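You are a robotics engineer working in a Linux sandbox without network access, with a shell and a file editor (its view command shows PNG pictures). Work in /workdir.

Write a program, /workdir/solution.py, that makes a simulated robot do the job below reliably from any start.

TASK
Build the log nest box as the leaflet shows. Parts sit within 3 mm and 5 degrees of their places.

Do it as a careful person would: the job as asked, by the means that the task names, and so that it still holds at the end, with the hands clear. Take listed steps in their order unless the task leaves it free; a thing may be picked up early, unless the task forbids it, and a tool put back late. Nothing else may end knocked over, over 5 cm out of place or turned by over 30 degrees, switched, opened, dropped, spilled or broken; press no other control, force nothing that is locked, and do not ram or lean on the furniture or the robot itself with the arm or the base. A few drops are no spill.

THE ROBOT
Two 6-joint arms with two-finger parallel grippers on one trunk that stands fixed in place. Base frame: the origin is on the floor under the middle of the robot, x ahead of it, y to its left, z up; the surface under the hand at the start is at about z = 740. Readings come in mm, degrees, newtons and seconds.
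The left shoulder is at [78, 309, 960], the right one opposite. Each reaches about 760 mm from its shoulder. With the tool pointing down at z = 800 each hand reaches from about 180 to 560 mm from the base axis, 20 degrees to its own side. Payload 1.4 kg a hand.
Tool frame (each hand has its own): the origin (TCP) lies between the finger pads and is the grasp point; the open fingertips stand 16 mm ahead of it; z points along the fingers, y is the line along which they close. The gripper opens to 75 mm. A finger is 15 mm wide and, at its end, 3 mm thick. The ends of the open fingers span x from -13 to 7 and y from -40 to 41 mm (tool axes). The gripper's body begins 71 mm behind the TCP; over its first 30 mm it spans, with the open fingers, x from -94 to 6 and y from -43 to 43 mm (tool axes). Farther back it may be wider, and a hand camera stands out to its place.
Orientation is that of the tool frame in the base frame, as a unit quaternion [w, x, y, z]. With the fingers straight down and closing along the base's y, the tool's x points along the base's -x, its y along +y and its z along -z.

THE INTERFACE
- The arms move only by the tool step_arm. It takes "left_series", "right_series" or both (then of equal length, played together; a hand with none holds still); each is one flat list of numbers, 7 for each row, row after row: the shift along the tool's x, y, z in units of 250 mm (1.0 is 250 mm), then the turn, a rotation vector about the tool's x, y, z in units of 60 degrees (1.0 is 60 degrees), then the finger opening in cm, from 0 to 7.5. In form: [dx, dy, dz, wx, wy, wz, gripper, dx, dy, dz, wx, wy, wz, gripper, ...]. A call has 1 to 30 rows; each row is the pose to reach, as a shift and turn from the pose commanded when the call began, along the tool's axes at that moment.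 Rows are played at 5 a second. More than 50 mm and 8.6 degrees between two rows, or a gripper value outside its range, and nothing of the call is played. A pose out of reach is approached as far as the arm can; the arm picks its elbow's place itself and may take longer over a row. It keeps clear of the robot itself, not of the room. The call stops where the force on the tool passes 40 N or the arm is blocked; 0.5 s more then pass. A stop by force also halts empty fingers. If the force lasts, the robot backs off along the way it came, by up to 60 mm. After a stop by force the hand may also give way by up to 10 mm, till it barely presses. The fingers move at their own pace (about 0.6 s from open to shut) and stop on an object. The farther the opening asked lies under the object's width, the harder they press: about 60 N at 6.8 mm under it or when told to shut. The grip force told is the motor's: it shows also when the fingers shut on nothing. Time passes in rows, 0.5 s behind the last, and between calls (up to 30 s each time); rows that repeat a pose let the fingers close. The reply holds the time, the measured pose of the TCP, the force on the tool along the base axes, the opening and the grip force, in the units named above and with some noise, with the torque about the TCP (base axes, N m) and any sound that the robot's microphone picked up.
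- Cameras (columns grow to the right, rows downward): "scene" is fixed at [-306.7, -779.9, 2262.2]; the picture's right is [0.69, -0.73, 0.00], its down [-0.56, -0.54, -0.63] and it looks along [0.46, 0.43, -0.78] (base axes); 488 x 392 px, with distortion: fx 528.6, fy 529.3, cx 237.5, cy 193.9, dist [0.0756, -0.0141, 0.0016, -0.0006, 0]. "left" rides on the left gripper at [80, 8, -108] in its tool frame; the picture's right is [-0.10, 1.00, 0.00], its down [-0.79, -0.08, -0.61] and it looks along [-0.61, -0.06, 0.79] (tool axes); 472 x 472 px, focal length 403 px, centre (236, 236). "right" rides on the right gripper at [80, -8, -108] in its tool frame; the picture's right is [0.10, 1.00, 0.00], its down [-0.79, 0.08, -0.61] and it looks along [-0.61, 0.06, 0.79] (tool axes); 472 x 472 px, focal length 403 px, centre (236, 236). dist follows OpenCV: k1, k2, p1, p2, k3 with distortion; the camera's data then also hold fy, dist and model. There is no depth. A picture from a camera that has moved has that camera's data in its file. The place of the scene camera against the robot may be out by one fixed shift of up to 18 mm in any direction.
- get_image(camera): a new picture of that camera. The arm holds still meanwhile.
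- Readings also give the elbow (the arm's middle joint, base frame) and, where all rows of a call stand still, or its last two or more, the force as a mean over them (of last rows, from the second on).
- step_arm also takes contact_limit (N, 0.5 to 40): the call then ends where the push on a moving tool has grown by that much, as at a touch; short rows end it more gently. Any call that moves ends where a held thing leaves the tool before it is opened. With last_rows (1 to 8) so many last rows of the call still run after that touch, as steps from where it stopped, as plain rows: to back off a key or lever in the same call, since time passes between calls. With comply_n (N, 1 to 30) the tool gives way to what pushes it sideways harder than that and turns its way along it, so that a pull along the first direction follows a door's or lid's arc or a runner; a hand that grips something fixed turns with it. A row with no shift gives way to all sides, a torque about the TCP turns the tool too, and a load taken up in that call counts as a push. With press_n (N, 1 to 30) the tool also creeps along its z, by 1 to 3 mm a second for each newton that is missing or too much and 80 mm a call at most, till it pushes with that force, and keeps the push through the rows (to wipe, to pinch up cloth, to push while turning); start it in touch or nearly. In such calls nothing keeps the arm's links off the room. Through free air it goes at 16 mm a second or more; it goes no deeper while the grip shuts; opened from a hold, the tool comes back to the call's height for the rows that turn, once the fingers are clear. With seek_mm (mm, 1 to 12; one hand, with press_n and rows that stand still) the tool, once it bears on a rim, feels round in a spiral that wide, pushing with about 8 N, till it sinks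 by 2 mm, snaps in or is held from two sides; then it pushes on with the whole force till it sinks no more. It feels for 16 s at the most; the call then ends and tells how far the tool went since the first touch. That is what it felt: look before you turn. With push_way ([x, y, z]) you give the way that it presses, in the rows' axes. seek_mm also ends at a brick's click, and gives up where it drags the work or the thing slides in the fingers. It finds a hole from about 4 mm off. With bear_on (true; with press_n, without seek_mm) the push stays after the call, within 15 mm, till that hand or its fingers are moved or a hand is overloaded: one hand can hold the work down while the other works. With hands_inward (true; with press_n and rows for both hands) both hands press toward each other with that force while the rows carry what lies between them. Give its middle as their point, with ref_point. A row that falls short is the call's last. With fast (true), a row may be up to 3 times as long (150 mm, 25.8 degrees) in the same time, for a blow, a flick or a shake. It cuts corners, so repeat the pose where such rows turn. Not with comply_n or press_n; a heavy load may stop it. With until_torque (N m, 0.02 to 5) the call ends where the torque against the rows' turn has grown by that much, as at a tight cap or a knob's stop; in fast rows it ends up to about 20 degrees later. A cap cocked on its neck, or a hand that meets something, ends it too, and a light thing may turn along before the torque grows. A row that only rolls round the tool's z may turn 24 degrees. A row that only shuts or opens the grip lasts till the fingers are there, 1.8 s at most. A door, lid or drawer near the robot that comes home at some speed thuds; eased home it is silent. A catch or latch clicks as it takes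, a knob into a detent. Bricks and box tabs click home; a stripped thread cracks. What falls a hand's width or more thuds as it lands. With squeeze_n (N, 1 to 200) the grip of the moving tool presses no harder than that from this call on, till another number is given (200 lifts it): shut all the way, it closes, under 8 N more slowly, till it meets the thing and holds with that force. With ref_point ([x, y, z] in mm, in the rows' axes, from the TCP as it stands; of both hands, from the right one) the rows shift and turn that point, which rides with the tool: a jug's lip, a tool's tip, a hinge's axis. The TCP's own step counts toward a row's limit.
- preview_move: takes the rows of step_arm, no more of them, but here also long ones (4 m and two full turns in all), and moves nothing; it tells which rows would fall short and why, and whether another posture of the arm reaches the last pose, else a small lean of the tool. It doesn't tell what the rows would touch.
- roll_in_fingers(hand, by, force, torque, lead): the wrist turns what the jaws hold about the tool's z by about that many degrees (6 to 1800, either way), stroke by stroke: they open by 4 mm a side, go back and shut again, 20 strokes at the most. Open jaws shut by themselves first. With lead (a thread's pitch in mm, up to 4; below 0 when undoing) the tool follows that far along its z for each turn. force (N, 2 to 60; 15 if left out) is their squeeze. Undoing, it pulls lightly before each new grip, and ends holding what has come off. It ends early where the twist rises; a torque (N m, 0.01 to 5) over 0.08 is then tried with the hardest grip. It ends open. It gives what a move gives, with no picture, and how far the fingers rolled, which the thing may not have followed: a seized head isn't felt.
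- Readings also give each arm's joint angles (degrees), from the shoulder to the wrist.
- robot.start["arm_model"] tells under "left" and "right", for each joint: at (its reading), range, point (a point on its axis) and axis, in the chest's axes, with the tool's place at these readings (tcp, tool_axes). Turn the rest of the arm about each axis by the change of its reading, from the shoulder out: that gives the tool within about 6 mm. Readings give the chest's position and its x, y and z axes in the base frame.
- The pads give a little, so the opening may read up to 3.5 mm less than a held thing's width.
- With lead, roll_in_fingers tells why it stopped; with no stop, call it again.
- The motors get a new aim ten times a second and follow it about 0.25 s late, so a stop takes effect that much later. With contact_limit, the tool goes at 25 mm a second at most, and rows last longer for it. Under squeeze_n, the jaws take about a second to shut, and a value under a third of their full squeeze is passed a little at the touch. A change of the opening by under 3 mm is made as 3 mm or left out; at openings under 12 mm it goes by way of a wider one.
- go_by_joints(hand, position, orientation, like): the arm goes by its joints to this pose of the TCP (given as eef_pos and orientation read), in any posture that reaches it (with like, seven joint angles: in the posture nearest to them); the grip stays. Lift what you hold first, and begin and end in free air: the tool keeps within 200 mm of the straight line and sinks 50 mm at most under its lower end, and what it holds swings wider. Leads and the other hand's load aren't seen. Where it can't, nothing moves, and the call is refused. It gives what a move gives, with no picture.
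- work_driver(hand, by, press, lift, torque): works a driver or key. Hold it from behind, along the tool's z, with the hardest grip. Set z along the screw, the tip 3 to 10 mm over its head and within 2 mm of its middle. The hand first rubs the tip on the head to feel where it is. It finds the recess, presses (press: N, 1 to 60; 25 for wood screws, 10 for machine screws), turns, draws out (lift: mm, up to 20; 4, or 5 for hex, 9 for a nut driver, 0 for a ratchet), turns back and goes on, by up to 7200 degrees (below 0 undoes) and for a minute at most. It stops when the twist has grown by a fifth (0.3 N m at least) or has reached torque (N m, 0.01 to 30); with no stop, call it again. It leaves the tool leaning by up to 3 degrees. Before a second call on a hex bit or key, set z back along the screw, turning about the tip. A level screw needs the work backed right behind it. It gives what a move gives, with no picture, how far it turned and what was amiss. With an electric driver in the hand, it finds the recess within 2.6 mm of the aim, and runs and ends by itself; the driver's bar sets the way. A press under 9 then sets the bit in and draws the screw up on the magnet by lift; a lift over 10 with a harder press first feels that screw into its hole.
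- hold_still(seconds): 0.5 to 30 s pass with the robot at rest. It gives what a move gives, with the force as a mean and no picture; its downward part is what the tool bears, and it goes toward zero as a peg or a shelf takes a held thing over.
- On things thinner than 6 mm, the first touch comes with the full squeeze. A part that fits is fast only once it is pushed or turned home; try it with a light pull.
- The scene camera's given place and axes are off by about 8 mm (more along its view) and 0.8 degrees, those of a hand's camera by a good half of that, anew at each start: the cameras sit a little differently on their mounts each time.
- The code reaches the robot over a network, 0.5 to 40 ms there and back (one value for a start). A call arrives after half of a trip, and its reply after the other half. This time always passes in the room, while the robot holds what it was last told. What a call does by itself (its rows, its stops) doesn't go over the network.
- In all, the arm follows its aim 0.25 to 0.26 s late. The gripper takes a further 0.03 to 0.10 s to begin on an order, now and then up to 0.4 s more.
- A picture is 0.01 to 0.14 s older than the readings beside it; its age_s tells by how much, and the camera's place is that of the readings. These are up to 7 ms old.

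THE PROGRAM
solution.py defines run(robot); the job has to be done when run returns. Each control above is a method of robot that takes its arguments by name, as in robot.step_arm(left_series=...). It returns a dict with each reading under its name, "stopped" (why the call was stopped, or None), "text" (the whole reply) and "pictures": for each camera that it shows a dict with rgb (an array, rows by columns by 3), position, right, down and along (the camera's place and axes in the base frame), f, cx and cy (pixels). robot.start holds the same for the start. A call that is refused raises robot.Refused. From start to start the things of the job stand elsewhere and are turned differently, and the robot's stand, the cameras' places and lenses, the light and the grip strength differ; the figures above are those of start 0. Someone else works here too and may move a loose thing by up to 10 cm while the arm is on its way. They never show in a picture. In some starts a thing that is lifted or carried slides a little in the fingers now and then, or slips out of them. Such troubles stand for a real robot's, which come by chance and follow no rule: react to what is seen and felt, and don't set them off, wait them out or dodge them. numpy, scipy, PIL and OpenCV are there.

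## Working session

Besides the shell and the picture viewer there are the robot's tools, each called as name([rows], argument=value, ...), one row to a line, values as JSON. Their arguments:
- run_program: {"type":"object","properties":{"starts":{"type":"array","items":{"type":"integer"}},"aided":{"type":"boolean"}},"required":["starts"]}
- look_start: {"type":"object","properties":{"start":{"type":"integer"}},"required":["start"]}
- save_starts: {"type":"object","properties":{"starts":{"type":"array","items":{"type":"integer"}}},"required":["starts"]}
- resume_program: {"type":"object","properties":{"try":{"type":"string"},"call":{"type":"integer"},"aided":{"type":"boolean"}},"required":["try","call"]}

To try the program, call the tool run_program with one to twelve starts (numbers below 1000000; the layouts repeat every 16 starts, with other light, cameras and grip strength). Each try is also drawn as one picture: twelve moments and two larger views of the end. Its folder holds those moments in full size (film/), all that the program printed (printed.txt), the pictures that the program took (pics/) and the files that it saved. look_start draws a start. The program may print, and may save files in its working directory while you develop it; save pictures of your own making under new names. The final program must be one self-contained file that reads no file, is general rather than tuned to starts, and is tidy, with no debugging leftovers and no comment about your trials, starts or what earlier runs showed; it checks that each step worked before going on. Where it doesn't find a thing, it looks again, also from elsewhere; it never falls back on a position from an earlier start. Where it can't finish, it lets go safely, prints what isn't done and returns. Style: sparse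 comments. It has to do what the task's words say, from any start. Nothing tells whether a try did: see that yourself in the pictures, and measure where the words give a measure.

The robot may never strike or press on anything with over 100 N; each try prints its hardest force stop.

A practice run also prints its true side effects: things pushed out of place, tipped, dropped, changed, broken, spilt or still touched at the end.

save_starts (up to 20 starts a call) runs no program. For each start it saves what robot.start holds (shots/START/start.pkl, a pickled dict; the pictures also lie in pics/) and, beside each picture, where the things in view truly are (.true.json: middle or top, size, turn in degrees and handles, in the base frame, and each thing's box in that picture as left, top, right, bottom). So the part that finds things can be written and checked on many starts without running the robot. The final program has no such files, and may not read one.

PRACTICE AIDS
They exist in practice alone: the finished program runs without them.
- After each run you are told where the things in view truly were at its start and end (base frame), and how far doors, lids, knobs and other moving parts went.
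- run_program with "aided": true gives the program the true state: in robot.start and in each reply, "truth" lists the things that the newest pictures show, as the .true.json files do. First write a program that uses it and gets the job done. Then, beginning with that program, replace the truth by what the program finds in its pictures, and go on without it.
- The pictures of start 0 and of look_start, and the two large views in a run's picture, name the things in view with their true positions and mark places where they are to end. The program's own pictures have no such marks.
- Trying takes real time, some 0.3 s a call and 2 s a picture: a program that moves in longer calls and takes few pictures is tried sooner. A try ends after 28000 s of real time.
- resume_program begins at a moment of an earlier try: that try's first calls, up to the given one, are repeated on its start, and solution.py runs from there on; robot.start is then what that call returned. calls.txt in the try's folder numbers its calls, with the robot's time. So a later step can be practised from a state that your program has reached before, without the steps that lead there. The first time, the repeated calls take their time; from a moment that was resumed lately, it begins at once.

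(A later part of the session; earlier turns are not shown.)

```bash
cd /workdir && cat src/c_world.py
```

```text
# ---------------------------------------------------------------- the world model

WOBBLE = np.array([1.6, 1.6, 1.6, 0.3, 0.3, 0.3])
ARM_SPREAD = np.r_[WOBBLE, [3, 3, 3, 0.5, 0.5, 0.5], [2, 2, 2, 0.4, 0.4, 0.4],
                   np.repeat([1.3, 0.6, 0.6, 0.3, 0.3], 6), [0.05] * 6, [0.4] * 3]
ASKEW = np.diag([2, 3, 3, 8, 4, 2.0]) ** 2
BACKLASH = np.array([0.18, 0.05, 0.02, 0, 0.08, 0.03])
CELL, GRID_ORIGIN, GRID_SIZE = 10.0, np.array([50.0, -900]), (95, 180)


def error_terms(side, q, lag):
    """Twists of the tool that make up the gap between its read pose and its true one."""
    *joints, tool = chain(side, q)
    rates, base = jacobian(side, q), adjoint(inv(tool) @ pose(None, axis_of(side)))
    waves = [np.ones(6), np.sin(q * RAD), np.cos(q * RAD), np.sin(2 * q * RAD), np.cos(2 * q * RAD), lag]
    load = [(joints[5][:3, 3] + 90 * tool[:3, 2] - j[:3, 3]) @ joints[0][:3, 0] / 300 for j in joints[1:4]]
    return np.hstack([np.eye(6), base, np.eye(6), *(rates * w for w in waves), rates[:, 1:4] * load])


def depth_in(cells):
    return np.minimum(cv2.distanceTransform(np.uint8(cells), cv2.DIST_L2, 5), 99) * CELL


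def flat_spread(m, mm, degrees):
    """Covariance, in a part's own axes, of its sliding and turning on the table."""
    axes = np.kron(np.eye(2), m[:3, :3].T)
    return axes @ np.diag(np.array([mm, mm, 0.02, 0.02, 0.02, degrees]) ** 2) @ axes.T


class Part:
    """Its parent is None on the table, else the floor that it is built on or the hand that holds it."""

    def __init__(self, kind, local, roll=0):
        self.kind, self.shape, self.local, self.roll = kind, SHAPES[kind], local, roll
        self.parent, self.seat, self.hole, self.tries, self.likely = None, None, np.zeros(2), 0, False
        self.seen, self.quality, self.play, self.shunned, self.handy = 0, 0.0, None, [], False

    @property
    def pose(self):
        return self.local if self.parent is None else self.parent.pose @ self.local

    @property
    def middle(self):
        return apply(self.pose, self.shape.centre)

    @property
    def rest(self):
        return resting(self.kind, self.roll)

    @property
    def grasps(self):
        return GRASPS[self.kind, self.roll]

    @property
    def propped(self):
        """Whether it lies on or against other parts, where it does not belong."""
        return not self.seat and not isinstance(self.parent, Hand) and self.middle[2] - TABLE > apply(self.rest, self.shape.centre)[2] + 5

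    def laid(self, m):
        """The pose on the table under a pose."""
        return on_table(*apply(m, self.shape.centre)[:2], heading(m)) @ self.rest


class World:
    """A Kalman filter over the errors of both arms and the poses of all parts."""

    def __init__(self):
        self.parts, self.leads, self.upset = [], [], False
        self.errors = {side: np.r_[np.zeros(48), -BACKLASH, 0.15, 0.05, 0.05] for side in SIDE.values()}
        self.covariance = np.diag(np.tile(ARM_SPREAD, 2) ** 2)
        self.cells = GRID_ORIGIN + CELL * (np.indices(GRID_SIZE).transpose(1, 2, 0) + 0.5)
        self.blue, self.foreign, self.searched, self.inland, self.leaflet = np.zeros((5, *GRID_SIZE))

    def arm_slots(self, side):
        return np.arange(len(ARM_SPREAD)) + len(ARM_SPREAD) * (side < 0)

    def slots(self, part):
        return 2 * len(ARM_SPREAD) + 6 * self.parts.index(part) + np.arange(6)

    def link_of(self, part, hand):
        """How the filter's state moves a part in the eyes of a hand's camera, leaving out that hand's own error."""
        link, holder = np.zeros((6, len(self.covariance))), part.parent
        link[np.arange(6), self.slots(part)] = 1
        if holder is not hand and isinstance(holder, Hand):
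            link[:, self.arm_slots(holder.side)] = adjoint(inv(part.local)) @ error_terms(holder.side, holder.joints, holder.lag)
        return link

    def spread_of(self, part, hand=None):
        link = self.link_of(part, hand)
        return link @ self.covariance @ link.T

    def loosen(self, part, covariance):
        self.covariance[np.ix_(*[self.slots(part)] * 2)] += covariance

    def put(self, part, parent, local, covariance, play=None):
        if part not in self.parts:
            self.parts.append(part)
            self.covariance = np.pad(self.covariance, (0, 6))
        part.parent, part.local, part.play = parent, local, play
        self.covariance[self.slots(part)] = self.covariance[:, self.slots(part)] = 0
        self.loosen(part, covariance)

    def lose(self, part):
        self.searched[norm(self.cells - part.middle[:2]) < 200] = 0
        self.covariance = np.delete(np.delete(self.covariance, self.slots(part), 0), self.slots(part), 1)
        self.parts.remove(part)
        if part.seat:
            part.seat.part = None
        self.upset = True

    def travelled(self, side, degrees):
        """The unexplained share of an arm's error fades as the arm moves on."""
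        kept, i = np.exp(-degrees / 40), self.arm_slots(side)[:6]
        self.errors[side][:6] *= kept
        self.covariance[i] *= kept
        self.covariance[:, i] *= kept
        self.covariance[i, i] += (1 - kept ** 2) * WOBBLE ** 2

    def loose(self, kind=None):
        return [p for p in self.parts if p.parent is None and kind in (None, p.kind)]

    def carries(self, part):
        return any(p.parent is part for p in self.parts)

    def missing(self):
        return [kind for kind, n in KIT.items() if sum(p.kind == kind for p in self.parts) < n]

    def open_leads(self, tries):
        """Unsure sightings on the table that may be missing parts and are worth another look."""
        near = grow(self.inland > 0, 2)
        return [p for p in self.leads if p.tries < tries and near[self.cell_of(p.middle)] and self.missing()]

    def observe(self, hand, view):
        """Fit a picture from a hand's camera, update what it shows and add what is new in it."""
        for part in self.loose():
            self.loosen(part, flat_spread(part.local, 0.15, 0.08))
        self.fit(hand, view)
        self.find_new(hand, view)

    def tool_spread(self, hand):
        terms = error_terms(hand.side, hand.joints, hand.lag)
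        return terms @ self.covariance[np.ix_(*[self.arm_slots(hand.side)] * 2)] @ terms.T

    def fit(self, hand, view, new=None, new_pose=None):
        """Update the filter from the edges of all parts in sight, or from those of one new part."""
        tool, mount = hand.pose, hand.camera.mount
        view.eye = tool @ mount
        parts = [p for p in self.parts if self.in_sight(view, p) or p is new]
        floor = next((p.parent for p in parts if isinstance(p.parent, Part)), None)
        parts += [floor] * (floor is not None and floor not in parts)
        local = {p: new_pose if p is new else p.local for p in parts}
        held = np.array([p.parent is hand for p in parts])

        def bodies():
            frames = {None: inv(tool @ mount), hand: inv(mount)}
            if floor:
                frames[floor] = frames[None] @ local[floor]
            return [(p.shape, (frames[p.parent] if p.parent in frames else frames[None] @ p.parent.pose) @ local[p]) for p in parts]

        def visible():
            return view.edges(bodies(), [parts.index(new)] if new else range(len(parts)))

        for part in () if new else self.parts:
            part.seen = 0
        if not parts:
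            return
        edges = visible()
        if not new:
            sure = ~held & [p.play is None and np.trace(self.spread_of(p)[:3, :3]) < 9 or p is floor for p in parts]
            fixed = edges[(sure if sure[edges.body].sum() > 60 else ~held)[edges.body]]
            if len(fixed) > 15:
                tool = tool @ self.locate(hand, view, fixed)
                edges = visible()
            placed = bodies()
            for part in parts:
                if part.parent is None and not self.recheck(view, part, parts, placed, edges, local):
                    if not self.carries(part):
                        self.lose(part)
                        return self.fit(hand, view)
                elif part.play is not None:
                    b = parts.index(part)
                    local[part] = local[part] @ self.follow(hand, view, part, edges[edges.body == b], placed[b][1])
            edges = visible()
        if len(edges) < 10:
            return

        placed, size = bodies(), 6 + 6 * len(parts)
        motion, link = np.zeros((len(edges), 2, size)), np.zeros((size, len(self.covariance)))
        link[:6, self.arm_slots(hand.side)] = error_terms(hand.side, hand.joints, hand.lag)
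        motion[:, :, :6] = -view.motion(edges.points, inv(mount)) * ~held[edges.body, None, None]
        for b, part in enumerate(parts):
            link[6 + 6 * b:12 + 6 * b] = self.link_of(part, hand)
            moves = np.array([p is part or p.parent is part for p in parts])[edges.body]
            motion[moves, :, 6 + 6 * b:12 + 6 * b] = view.motion(edges.points[moves], placed[b][1])
        start = np.r_[to_twist(inv(hand.pose) @ tool), *(to_twist(inv(p.local) @ local[p]) for p in parts)]
        edges.uv = edges.uv - motion @ start
        shared = self.covariance @ link.T
        spread = link @ shared + np.diag(np.r_[0.2 * WOBBLE, np.zeros(size - 6)] ** 2)
        x, information, pull = view.refine(edges, motion, spread, start)
        for b, part in enumerate(parts):
            mine = edges.body == b
            if mine.any():
                part.seen, part.quality = mine.sum(), edges.good[mine].mean()
        quality = edges.good[edges.border].mean() if edges.border.any() else 0
        view.quality = view.quality if new else quality
        strays = [p for p in parts if p.parent is None and p.seen > 35 and p.quality < 0.4 and not self.carries(p)]
        if strays and not new:
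            self.lose(min(strays, key=lambda p: p.quality))
            return self.fit(hand, view)
        if quality > 0.5:
            view.eye = hand.pose @ from_twist(x[:6]) @ mount
            gain = shared @ np.linalg.inv(np.eye(size) + information @ spread)
            self.correct(gain @ pull, gain @ information @ shared.T)

    def locate(self, hand, view, edges):
        """The shift of the tool that fits the edges of things at rest; where none does, it is sought farther off."""
        motion, spread = -view.motion(edges.points, inv(hand.camera.mount)), self.tool_spread(hand) + np.diag((0.7 * WOBBLE) ** 2)
        twist, score = view.lock(edges, motion, spread, view.search(edges, motion, spread), 15)
        if score < 0.35 and (np.bincount(edges.body) > 20).sum() > 2:
            wider = np.diag((8 * WOBBLE) ** 2)
            other, better = view.lock(edges, motion, wider, view.search(edges, motion, wider, 1000), 15)
            note('locate %.2f %.2f' % (score, better), other)  #D
            if better > score + 0.15:
                self.covariance[np.ix_(*[self.arm_slots(hand.side)[:6]] * 2)] += wider
                twist = other
        return from_twist(twist)

    def correct(self, change, certainty):
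        for side in SIDE.values():
            self.errors[side] += change[self.arm_slots(side)]
        for part in self.parts:
            part.local = part.local @ from_twist(change[self.slots(part)])
        self.covariance -= (certainty + certainty.T) / 2

    @staticmethod
    def in_sight(view, part):
        points = apply(inv(view.eye) @ part.pose, part.shape.skin[::4])
        return ((points[:, 2] > 10) & (points[:, 2] < 750) & (np.abs(view.pixels(points) - view.middle) < 265).all(1)).any()

    def recheck(self, view, part, parts, placed, edges, local):
        """Search for a part near where it is believed to be; False if it is not there."""
        b = parts.index(part)
        rides = np.array([p is part or p.parent is part for p in parts])
        mine = edges[rides[edges.body]]
        if len(mine) < 12:
            return True
        motion, spread = view.motion(mine.points, placed[b][1]), self.spread_of(part)

        def agreement(twist):
            values = view.agreement(mine, motion @ twist)
            own = np.isin(mine.owner, np.flatnonzero(rides)) & ~np.isnan(values)
            beside = ~own & mine.border[:, None] & ~np.isnan(values)
            return min((values[own].sum() + 4) / (own.sum() + 4), 0.2 + (values[beside].sum() + 8) / (beside.sum() + 8))

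        twist = np.zeros(6)
        if np.sqrt(np.trace(spread[:3, :3])) > 2.5:
            twist = view.search(mine, motion, spread, 250)
        if agreement(twist) < 0.72:
            wider = flat_spread(part.local, 9, 5)
            other = view.search(mine, motion, spread + wider, 250)
            if agreement(other) > max(0.78, agreement(twist) + 0.1):
                self.loosen(part, wider)
                twist = other
            elif agreement(twist) < 0.55:
                return False
        if twist.any():
            twist = view.lock(mine, motion, self.spread_of(part), twist, 6)[0]
        local[part] = local[part] @ from_twist(twist)
        return True

    def follow(self, hand, view, part, edges, at):
        """The shift of a held or newly built part, which may have slipped within its play."""
        if len(edges) < 20:
            return np.eye(4)
        motion, spread = view.motion(edges.points, at), self.spread_of(part, hand)
        twist, stayed = view.lock(edges, motion, spread, reach=int(np.clip(5 * np.sqrt(np.trace(spread[:3, :3])), 9, 24)))
        other, slipped = view.lock(edges, motion, spread + part.play, reach=30)
        note('follow', part.kind, '%.2f %.2f' % (stayed, slipped), twist, other) if slipped > stayed + 0.03 else 0  #D
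        if slipped > stayed + 0.05:
            self.loosen(part, part.play / 4 + np.outer(other, other))
        return from_twist(other if slipped > stayed + 0.05 else twist)

    def bodies(self, view):
        return [(p.shape, inv(view.eye) @ p.pose) for p in self.parts if self.in_sight(view, p)]

    def find_new(self, hand, view):
        """Explain the pixels of a part's colour that no known part covers."""
        bodies = self.bodies(view)
        covered = grow(view.outline(bodies), 4) | view.hidden
        plate = covered & ~grow(view.outline(bodies, BROWN), 4) & ~view.hidden & self.upset & bool(self.missing())
        covered &= ~(plate & (view.colour == WOOD))
        blue = cv2.erode(((view.colour == BLUE) & ~view.hidden).astype(np.uint8), np.ones((7, 7), np.uint8))
        table = np.zeros_like(blue)
        if blue.any():
            cv2.fillConvexPoly(table, cv2.convexHull(cv2.findNonZero(blue)), 1)
        todo = (view.colour != BLUE) & (view.colour != OTHER) & ~covered & grow(table, 6)
        for _ in range(12):
            count, labels, stats, _ = cv2.connectedComponentsWithStats(opened(todo, 5, 5))
            if count < 2 or stats[1:, 4].max() < 350:
                break
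            blob = labels == 1 + stats[1:, 4].argmax()
            found = self.identify(hand, view, blob, todo, covered) if (grow(blob, 8) & (plate & covered | (blue > 0))).sum() > 30 else None
            if not found:
                todo &= ~blob
                continue
            part, seen_at, sure = found
            taken = grow(view.outline([(part.shape, inv(view.eye) @ seen_at)]), 4)
            todo &= ~(taken if (taken & blob).sum() > 150 else blob)
            same = [p for p in self.leads if norm(p.middle - part.middle) < 30]
            again = part.likely and part.kind in self.missing() and any(
                p.likely and (p.kind, p.roll) == (part.kind, part.roll) and self.overlap(part, p) > 0.2 for p in same)
            if (sure or again) and all(self.overlap(part, p) < 0.15 for p in self.parts):
                self.put(part, None, part.local, flat_spread(part.local, 40, 10) + part.propped * ASKEW)
                self.fit(hand, view, part, seen_at)
                covered |= taken
            elif part.likely or not any(p.likely for p in same):
                part.tries = max([p.tries for p in same], default=0)
                self.leads = [p for p in self.leads if p not in same] + [part]
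        self.leads = [p for p in self.leads if not self.disproved(view, p)]
        self.note_table(view, covered)
        for part in self.loose("gable"):
            self.note_hole(view, part)

    def disproved(self, view, lead):
        """Whether the place of an unsure sighting is bare, or taken by a known part."""
        points = apply(inv(view.eye) @ lead.pose, lead.shape.inner)
        bare = view.shows(view.pixels(points)) & (view.lookup(view.colour, view.pixels(points)) == BLUE) & (points[:, 2] > 30)
        return bare.mean() > 0.6 or any(p.shape.distance(apply(inv(p.pose), lead.middle)) < 10 for p in self.parts)

    @staticmethod
    def overlap(a, b):
        return (b.shape.distance(apply(inv(b.pose) @ a.pose, a.shape.inner)) < -1).mean()

    def identify(self, hand, view, blob, todo, covered):
        """The part that best explains a blob, its pose as seen, and whether enough of it shows to be sure."""
        share, eye = np.bincount(view.colour[blob], minlength=6) / blob.sum(), view.eye
        kinds = (["long", "short", "gable"] * int(share[WOOD] > 0.3) + ["floor"] * int(share[BROWN] > 0.25)
                 + ["ridge"] * int(share[RED] > 0.3) + ["roof"] * int(share[GREEN] > 0.1))
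        fresh = AGREEMENT[:, view.colour] * todo
        fresh[:, covered] = 0.45
        around = np.where(covered, 0.5, view.colour == BLUE)
        seeds = view.rays(np.argwhere(blob)[RNG.integers(blob.sum(), size=900), ::-1]) @ eye[:3, :3].T
        bodies, tool_spread, results = self.bodies(view), self.tool_spread(hand), []
        for propped, kind, roll in [(p, kind, roll) for p in (False, True) for kind in kinds for roll in ROLLS[kind]]:
            if (KIT[kind] == 1 or propped) and kind not in self.missing() or (roll or propped) and not self.upset:
                continue
            if propped and (len(ROLLS[kind]) == 1 or any(r[1].likely and not r[1].propped for r in results)):
                continue
            shape, rest = SHAPES[kind], resting(kind, roll)
            height = TABLE + apply(rest, shape.centre)[2] * 1.3 + propped * RNG.uniform(0, 125, (len(seeds), 1))
            spots = eye[:2, 3] + seeds[:, :2] * (height - eye[2, 3]) / np.minimum(seeds[:, 2:], -0.2)
            if np.median(norm(spots - eye[:2, 3])) > 520:
                continue
            m = self.guess(view, shape, rest, spots, fresh, around, self.relief() if propped else None)
            if propped and not Part(kind, m, roll).propped:
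                continue
            carry = adjoint(inv(m) @ hand.pose)
            score, seen_at, likely, whole = self.judge(view, bodies, kind, m, carry @ tool_spread @ carry.T + propped * ASKEW)
            ray = seen_at[:3, 3] - eye[:3, 3]
            x, y, _ = eye[:3, 3] + ray * (m[2, 3] - eye[2, 3]) / ray[2]
            flat = shift(x, y, m[2, 3]) @ turn("z", heading(seen_at)) @ pose(rest[:3, :3])
            results.append((score, Part(kind, seen_at if propped else flat, roll), seen_at, whole))
            results[-1][1].likely = likely
        results.sort(key=lambda r: -r[0])
        if not results or results[0][0] <= 0:
            return None
        score, part, seen_at, whole = results[0]
        return part, seen_at, whole and all(r[0] < 0.85 * score or not (r[3] or part.kind == "gable") for r in results[1:])

    def relief(self):
        """The height of the known parts over the table, on a grid four times as fine as the map's."""
        heights = np.zeros(np.multiply(GRID_SIZE, 4), np.float32)
        pieces = [apply(p.pose, corners) for p in self.parts if not isinstance(p.parent, Hand) for _, corners, _ in p.shape.pieces]
        for corners in sorted(pieces, key=lambda c: c[:, 2].max()):
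            outline = cv2.convexHull(np.int32((corners[:, 1::-1] - GRID_ORIGIN[::-1]) * 4 / CELL))
            cv2.fillConvexPoly(heights, outline, corners[:, 2].max() - TABLE)
        return cv2.dilate(heights, np.ones((3, 3), np.uint8))

    @staticmethod
    def lying(places, length, relief):
        """Poses of a rod at some (x, y, yaw) places: on the table, or resting on a relief at both sides of its middle."""
        (height, slope), yaw = np.zeros((2, len(places))), places[:, 2] * RAD
        for _ in range(0 if relief is None else 2):
            along = np.linspace(-0.5, 0.5, 30) * length / np.hypot(1, slope)[:, None]
            xy = places[:, None, :2] + along[..., None] * np.c_[np.cos(yaw), np.sin(yaw)][:, None]
            under = relief[tuple(np.clip((xy - GRID_ORIGIN) * 4 / CELL, 0, np.subtract(relief.shape, 1)).astype(int).T)].T
            slopes = (under[:, None, 15:] - under[:, :15, None]) / (along[:, None, 15:] - along[:, :15, None])
            middles = (under[:, :15, None] - slopes * along[:, :15, None]).reshape(len(yaw), -1)
            best = np.arange(len(yaw)), middles.argmax(1)
            height, slope = middles[best], np.clip(slopes.reshape(len(yaw), -1)[best], -1.5, 1.5)
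        return poses_of(Rotation.from_euler("ZY", np.c_[yaw, -np.arctan(slope)]), np.c_[places[:, :2], TABLE + height])

    def guess(self, view, shape, rest, spots, fresh, around, relief):
        points, n = apply(rest, np.vstack([shape.inner, shape.outer])), len(shape.inner)
        tries = np.c_[spots + RNG.normal(size=spots.shape) * shape.size[1] / 5, RNG.uniform(0, 360, len(spots))]
        if relief is not None:
            tries = np.vstack([tries + np.c_[k * np.cos(tries[:, 2] * RAD), k * np.sin(tries[:, 2] * RAD), 0 * spots[:, 0]] for k in (0, 35, 65)])
        for spread in (1, 0.6, 0.3, 0) if relief is None else (1, 1, 0.6, 0.4, 0.2, 0):
            poses = self.lying(tries, shape.size[0], relief)
            at = np.clip(view.pixels(swept(inv(view.eye) @ poses, points)) + 0.5, 0, view.last).astype(int)
            score = (fresh[shape.inner_colour, at[:, :n, 1], at[:, :n, 0]].mean(1)
                     + 0.5 * around[at[:, n:, 1], at[:, n:, 0]].mean(1))
            top = np.repeat(np.argsort(-score)[:8], 35)
            along, aside, yaw = (RNG.normal(size=(len(top), 3)) * [22, 4 + shape.size[1] / 12, 6] * spread).T
            along[::35] = aside[::35] = yaw[::35] = 0
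            c, s = poses[top, 1, 1], -poses[top, 0, 1]
            tries = tries[top] + np.c_[along * c - aside * s, along * s + aside * c, yaw]
        return poses[top[0]] @ rest

    @staticmethod
    def judge(view, bodies, kind, m, doubt):
        """Fit a guessed part to the picture; gives a score, the pose, and whether it is likely and is sure."""
        shape, back, guessed = SHAPES[kind], inv(view.eye), m
        spread = flat_spread(m, 6, 3) + doubt + np.diag([5, 0, 0, 0, 0, 0.0]) ** 2
        for stage in range(2):
            edges = view.edges(bodies + [(shape, back @ m)], [len(bodies)], 4)
            if edges.border.sum() < 15:
                return 0, m, False, False
            motion = view.motion(edges.points, back @ m)
            twist = view.search(edges, motion, spread, 150) if stage == 0 else to_twist(inv(guessed) @ m)
            edges.uv = edges.uv - stage * motion @ twist
            twist = view.refine(edges, motion, spread, twist)[0]
            m = guessed @ from_twist(twist)
        agreement, good, border = view.agreement(edges, motion @ twist), edges.good, edges.border
        own = np.nanmean(np.r_[agreement[edges.owner == len(bodies)], 0])
        beside = np.nanmean(np.r_[agreement[edges.owner != len(bodies)], 0])
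        score = (good[border].sum() - 2 * (~good[border]).sum()) + 0.5 * (good[~border].sum() - (~good[~border]).sum())
        if kind in ("floor", "roof", "gable"):
            eye = inv(back @ m)[:3, 3]
            side_on = abs(eye[1]) > 0.2 * norm(eye) and view.contains(view.pixels(apply(back @ m, shape.skin))).mean() > 0.9
            ends = (good[border].sum() > 50 and min((good & (edges.lengthwise == w)).sum() for w in (True, False)) > 8
                    and (side_on or kind != "gable"))
        else:
            tips = [border & ~edges.lengthwise & (s * edges.local[:, 0] > shape.size[0] / 2 - 2) for s in (-1, 1)]
            ends = all((good & (agreement > 0.45).all(1))[tip].sum() >= max(2, 0.5 * tip.sum()) for tip in tips)
        likely = ends and own > 0.8 and beside > 0.55 and good[border].mean() > 0.72 and good[border].sum() > 30
        whole = likely and beside > 0.72 and good[border].mean() > 0.78 and good[border].sum() > 35
        'DBG' in globals() and DBG.append((kind, own, beside, good[border].sum(), good[border].mean(), good[~border].mean() if (~border).any() else 0, score, ends))  #D
        return (max(score, 1) if own > 0.7 and beside > 0.55 else 0), m, likely, whole

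    def note_table(self, view, covered):
        """Map the table: how far each cell lies from its edge, and how deep in the leaflet that stands at its back."""
        points = apply(inv(view.eye), np.dstack([self.cells, np.full(GRID_SIZE, TABLE)]))
        uv = view.pixels(points)
        shown = view.shows(uv) & (points[..., 2] > 30) & (points[..., 2] < 600)
        covered, blue = view.lookup(covered, uv), view.lookup(view.colour, uv) == BLUE
        self.searched += shown * np.where(covered, 0.35, 1) * np.where(points[..., 2] < 450, 1, 0.5)
        self.blue += (shown & ~covered) * np.where(blue, 1, -0.5)
        self.foreign = np.where(shown & ~covered, np.where(blue, 0, self.foreign + 1), self.foreign)
        count, labels, stats, _ = cv2.connectedComponentsWithStats(opened(self.blue > 0, 3, 3))
        top = np.zeros(GRID_SIZE, np.uint8)
        if count > 1:
            cv2.fillConvexPoly(top, cv2.convexHull(cv2.findNonZero(np.uint8(labels == 1 + stats[1:, 4].argmax()))), 1)
        back = (self.cells[..., 0] > 580) & (np.abs(self.cells[..., 1]) < 650) & ~self.footprints((p.shape, p.pose) for p in self.parts)
        broad = opened(((self.foreign > 0) | (self.blue == 0)) & back, 7, 29)
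        self.inland, self.leaflet = depth_in(top), depth_in(broad) - depth_in(1 - broad)

    def clear_of_leaflet(self, points, margin):
        return (self.leaflet[self.cell_of(points)] < 0.25 * (points[..., 2] - TABLE) - margin).all(-1)

    def footprints(self, bodies):
        taken = np.zeros(GRID_SIZE, np.uint8)
        for shape, m in bodies:
            corners = (apply(m, shape.corners)[:, 1::-1] - GRID_ORIGIN[::-1]) / CELL - 0.5
            cv2.fillConvexPoly(taken, cv2.convexHull((corners * 16).astype(np.int32)), 1, shift=4)
        return taken > 0

    def cell_of(self, points):
        index = np.clip((points[..., :2] - GRID_ORIGIN) / CELL, 0, np.array(GRID_SIZE) - 1).astype(int)
        return index[..., 0], index[..., 1]

    def note_hole(self, view, gable):
        """Gather evidence of the entrance hole: edges round its rim on the face that shows."""
        m = inv(view.eye) @ gable.pose
        eye = inv(m)[:3, 3] - [0, 0, 29]
        angle = np.arange(24) * 15 * RAD
        rim = [apply(m, np.c_[r * np.cos(angle), np.full(24, 9 * np.sign(eye[1])), 29 + r * np.sin(angle)]) for r in (14, 15)]
        uv = view.pixels(rim[0])
        shown = view.shows(uv) & (np.abs(view.cast(uv, self.bodies(view))[0] - rim[0][:, 2]) < 3)
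        facing = abs(eye[1]) / norm(eye)
        if shown.sum() >= 16 and facing > 0.25:
            normal = view.pixels(rim[1]) - uv
            level = np.log(view.profiles(uv, normal / norm(normal)[:, None], 3).clip(0) + 20)[shown]
            weight = facing * 300 / norm(eye)
            gable.hole += weight * np.array([np.median(norm(level[:, 4:] - level[:, :-4]).max(1)), 1])
```

```bash
cd /workdir && cat dev/tr.py | head -60; python3 dev/tr.py runs/019_start66 runs/019_start78 runs/019_start79 | cut -c1-260; ls runs/019_start66 | head -30; cat mk.py
```

```text
# true offsets of the built parts from their nominal places: python3 dev/tr.py runs
import sys;sys.path.insert(0,'/workdir/dev')
from vw import *
K={'long log':'long','short log':'short','holed gable':'gable','plain gable':'gable','green roof':'roof','nest box floor':'floor'}
A=[]
for d in sys.argv[1:]:
    last={};floor=None;names=set()
    for name,kw,o in stream(d+'/log.pkl'):
        T=o.get('truth',[])
        f=[t for t in T if t['name']=='nest box floor']
        if not f: continue
        F=on_table(*f[0]['centre'][:2],f[0]['yaw'])
        if floor is not None and abs(wrap(f[0]['yaw']-heading(floor)))>45: last={}
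        floor=F
        for t in T:
            k=K.get(t['name'],'ridge')
            for i,s in enumerate(make_seats(1)):
                if s.kind==k:
                    c=apply(F@s.local,SHAPES[k].centre);e=np.array(t['centre'])-c
                    if norm(e)<9: last[i]=(e,wrap(t['yaw']-heading(F@s.local),180),t['tilt'])
    rows=[[last[i][0] for i in g if i in last] for g in [(2*j,2*j+1) for j in range(8)]+[(16,),(17,)]]
    m=np.array([np.mean(r,0) if r else [np.nan]*3 for r in rows]);A.append(m)
    print(d[5:],'x',*['%4.1f'%v for v in m[:,0]],'| y',*['%4.1f'%v for v in m[:,1]],'| z',*['%.0f'%v for v in m[-4:,2]],'| max %.1f'%max([norm(v[0]) for v in last.values()]+[0]),'yaw',max([abs(v[1]) for v in last.values()]+[0]).__round__(),'tilt',max([v[2] for v in last.values()]+[0]),len(last))
import warnings;warnings.simplefilter('ignore')
print('mean',np.nanmean(A,0).T.round(1))
019_start66 x  0.0  0.5  1.0  1.5  1.0  0.5  1.0  1.1  nan  nan | y -0.5  0.0  0.0 -0.5 -0.5 -1.0 -0.5  0.0  nan  nan | z -0 -0 nan nan | max 2.1 yaw 1 tilt 180 15
019_start78 x -0.5  0.0  0.0  0.0  0.5  0.0  0.5  0.0  nan  nan | y  0.0  0.5  0.0  0.5  0.0  0.0  1.0  0.0  nan  nan | z -0 -0 nan nan | max 1.5 yaw 1 tilt 0 15
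019_start79 x  0.0  0.0 -0.5  0.0  0.5  0.0  0.0 -0.0  nan  nan | y  1.0  0.5  0.0  0.0  0.0 -0.5  0.0  0.1  nan  nan | z -0 -0 nan nan | max 1.2 yaw 1 tilt 0 15
mean [[-0.2  0.2  0.2  0.5  0.7  0.2  0.5  0.4  nan  nan]
 [ 0.2  0.3  0.   0.  -0.2 -0.5  0.2  0.   nan  nan]
 [ 0.   0.1  0.2  0.3 -0.6 -0.5 -0.4 -0.4  nan  nan]]
calls.txt
ck_0019.pkl
ck_0118.pkl
ck_0140.pkl
ck_0155.pkl
ck_0171.pkl
ck_0186.pkl
ck_0202.pkl
ck_0218.pkl
ck_0235.pkl
ck_0251.pkl
ck_0274.pkl
ck_0290.pkl
ck_0324.pkl
ck_0339.pkl
ck_0356.pkl
ck_0379.pkl
ck_0393.pkl
ck_0417.pkl
ck_0432.pkl
ck_0440.pkl
ck_0442.pkl
ck_0464.pkl
ck_0487.pkl
ck_0502.pkl
ck_0526.pkl
ck_0541.pkl
ck_0564.pkl
ck_0580.pkl
ck_0608.pkl
import sys,glob,re,shutil,os,time
src=''.join(open(f).read() for f in sorted(glob.glob('/workdir/src/[a-x]_*.py')))
if sys.argv[1:2]==['final']:
    src=''.join(l for l in src.splitlines(True) if not l.rstrip().endswith('#D'))
    src=re.sub(r'\n\n\n(?= )','\n\n',src)
else:
    src="import os;os.environ['OPENBLAS_NUM_THREADS']='1'\n"+src+open('/workdir/dev/wrap.py').read()+'RESUME=%r\nDEV=None\n'%(os.path.abspath(sys.argv[1]) if len(sys.argv)>1 and sys.argv[1]!='-' else None)
    for f in sys.argv[2:]: src+=open(f).read()
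open('/workdir/solution.py','w').write(src);compile(src,'solution.py','exec')
os.makedirs('/workdir/old',exist_ok=True);shutil.copy('/workdir/solution.py','/workdir/old/%s.py'%time.strftime('%d_%H%M%S'))
```

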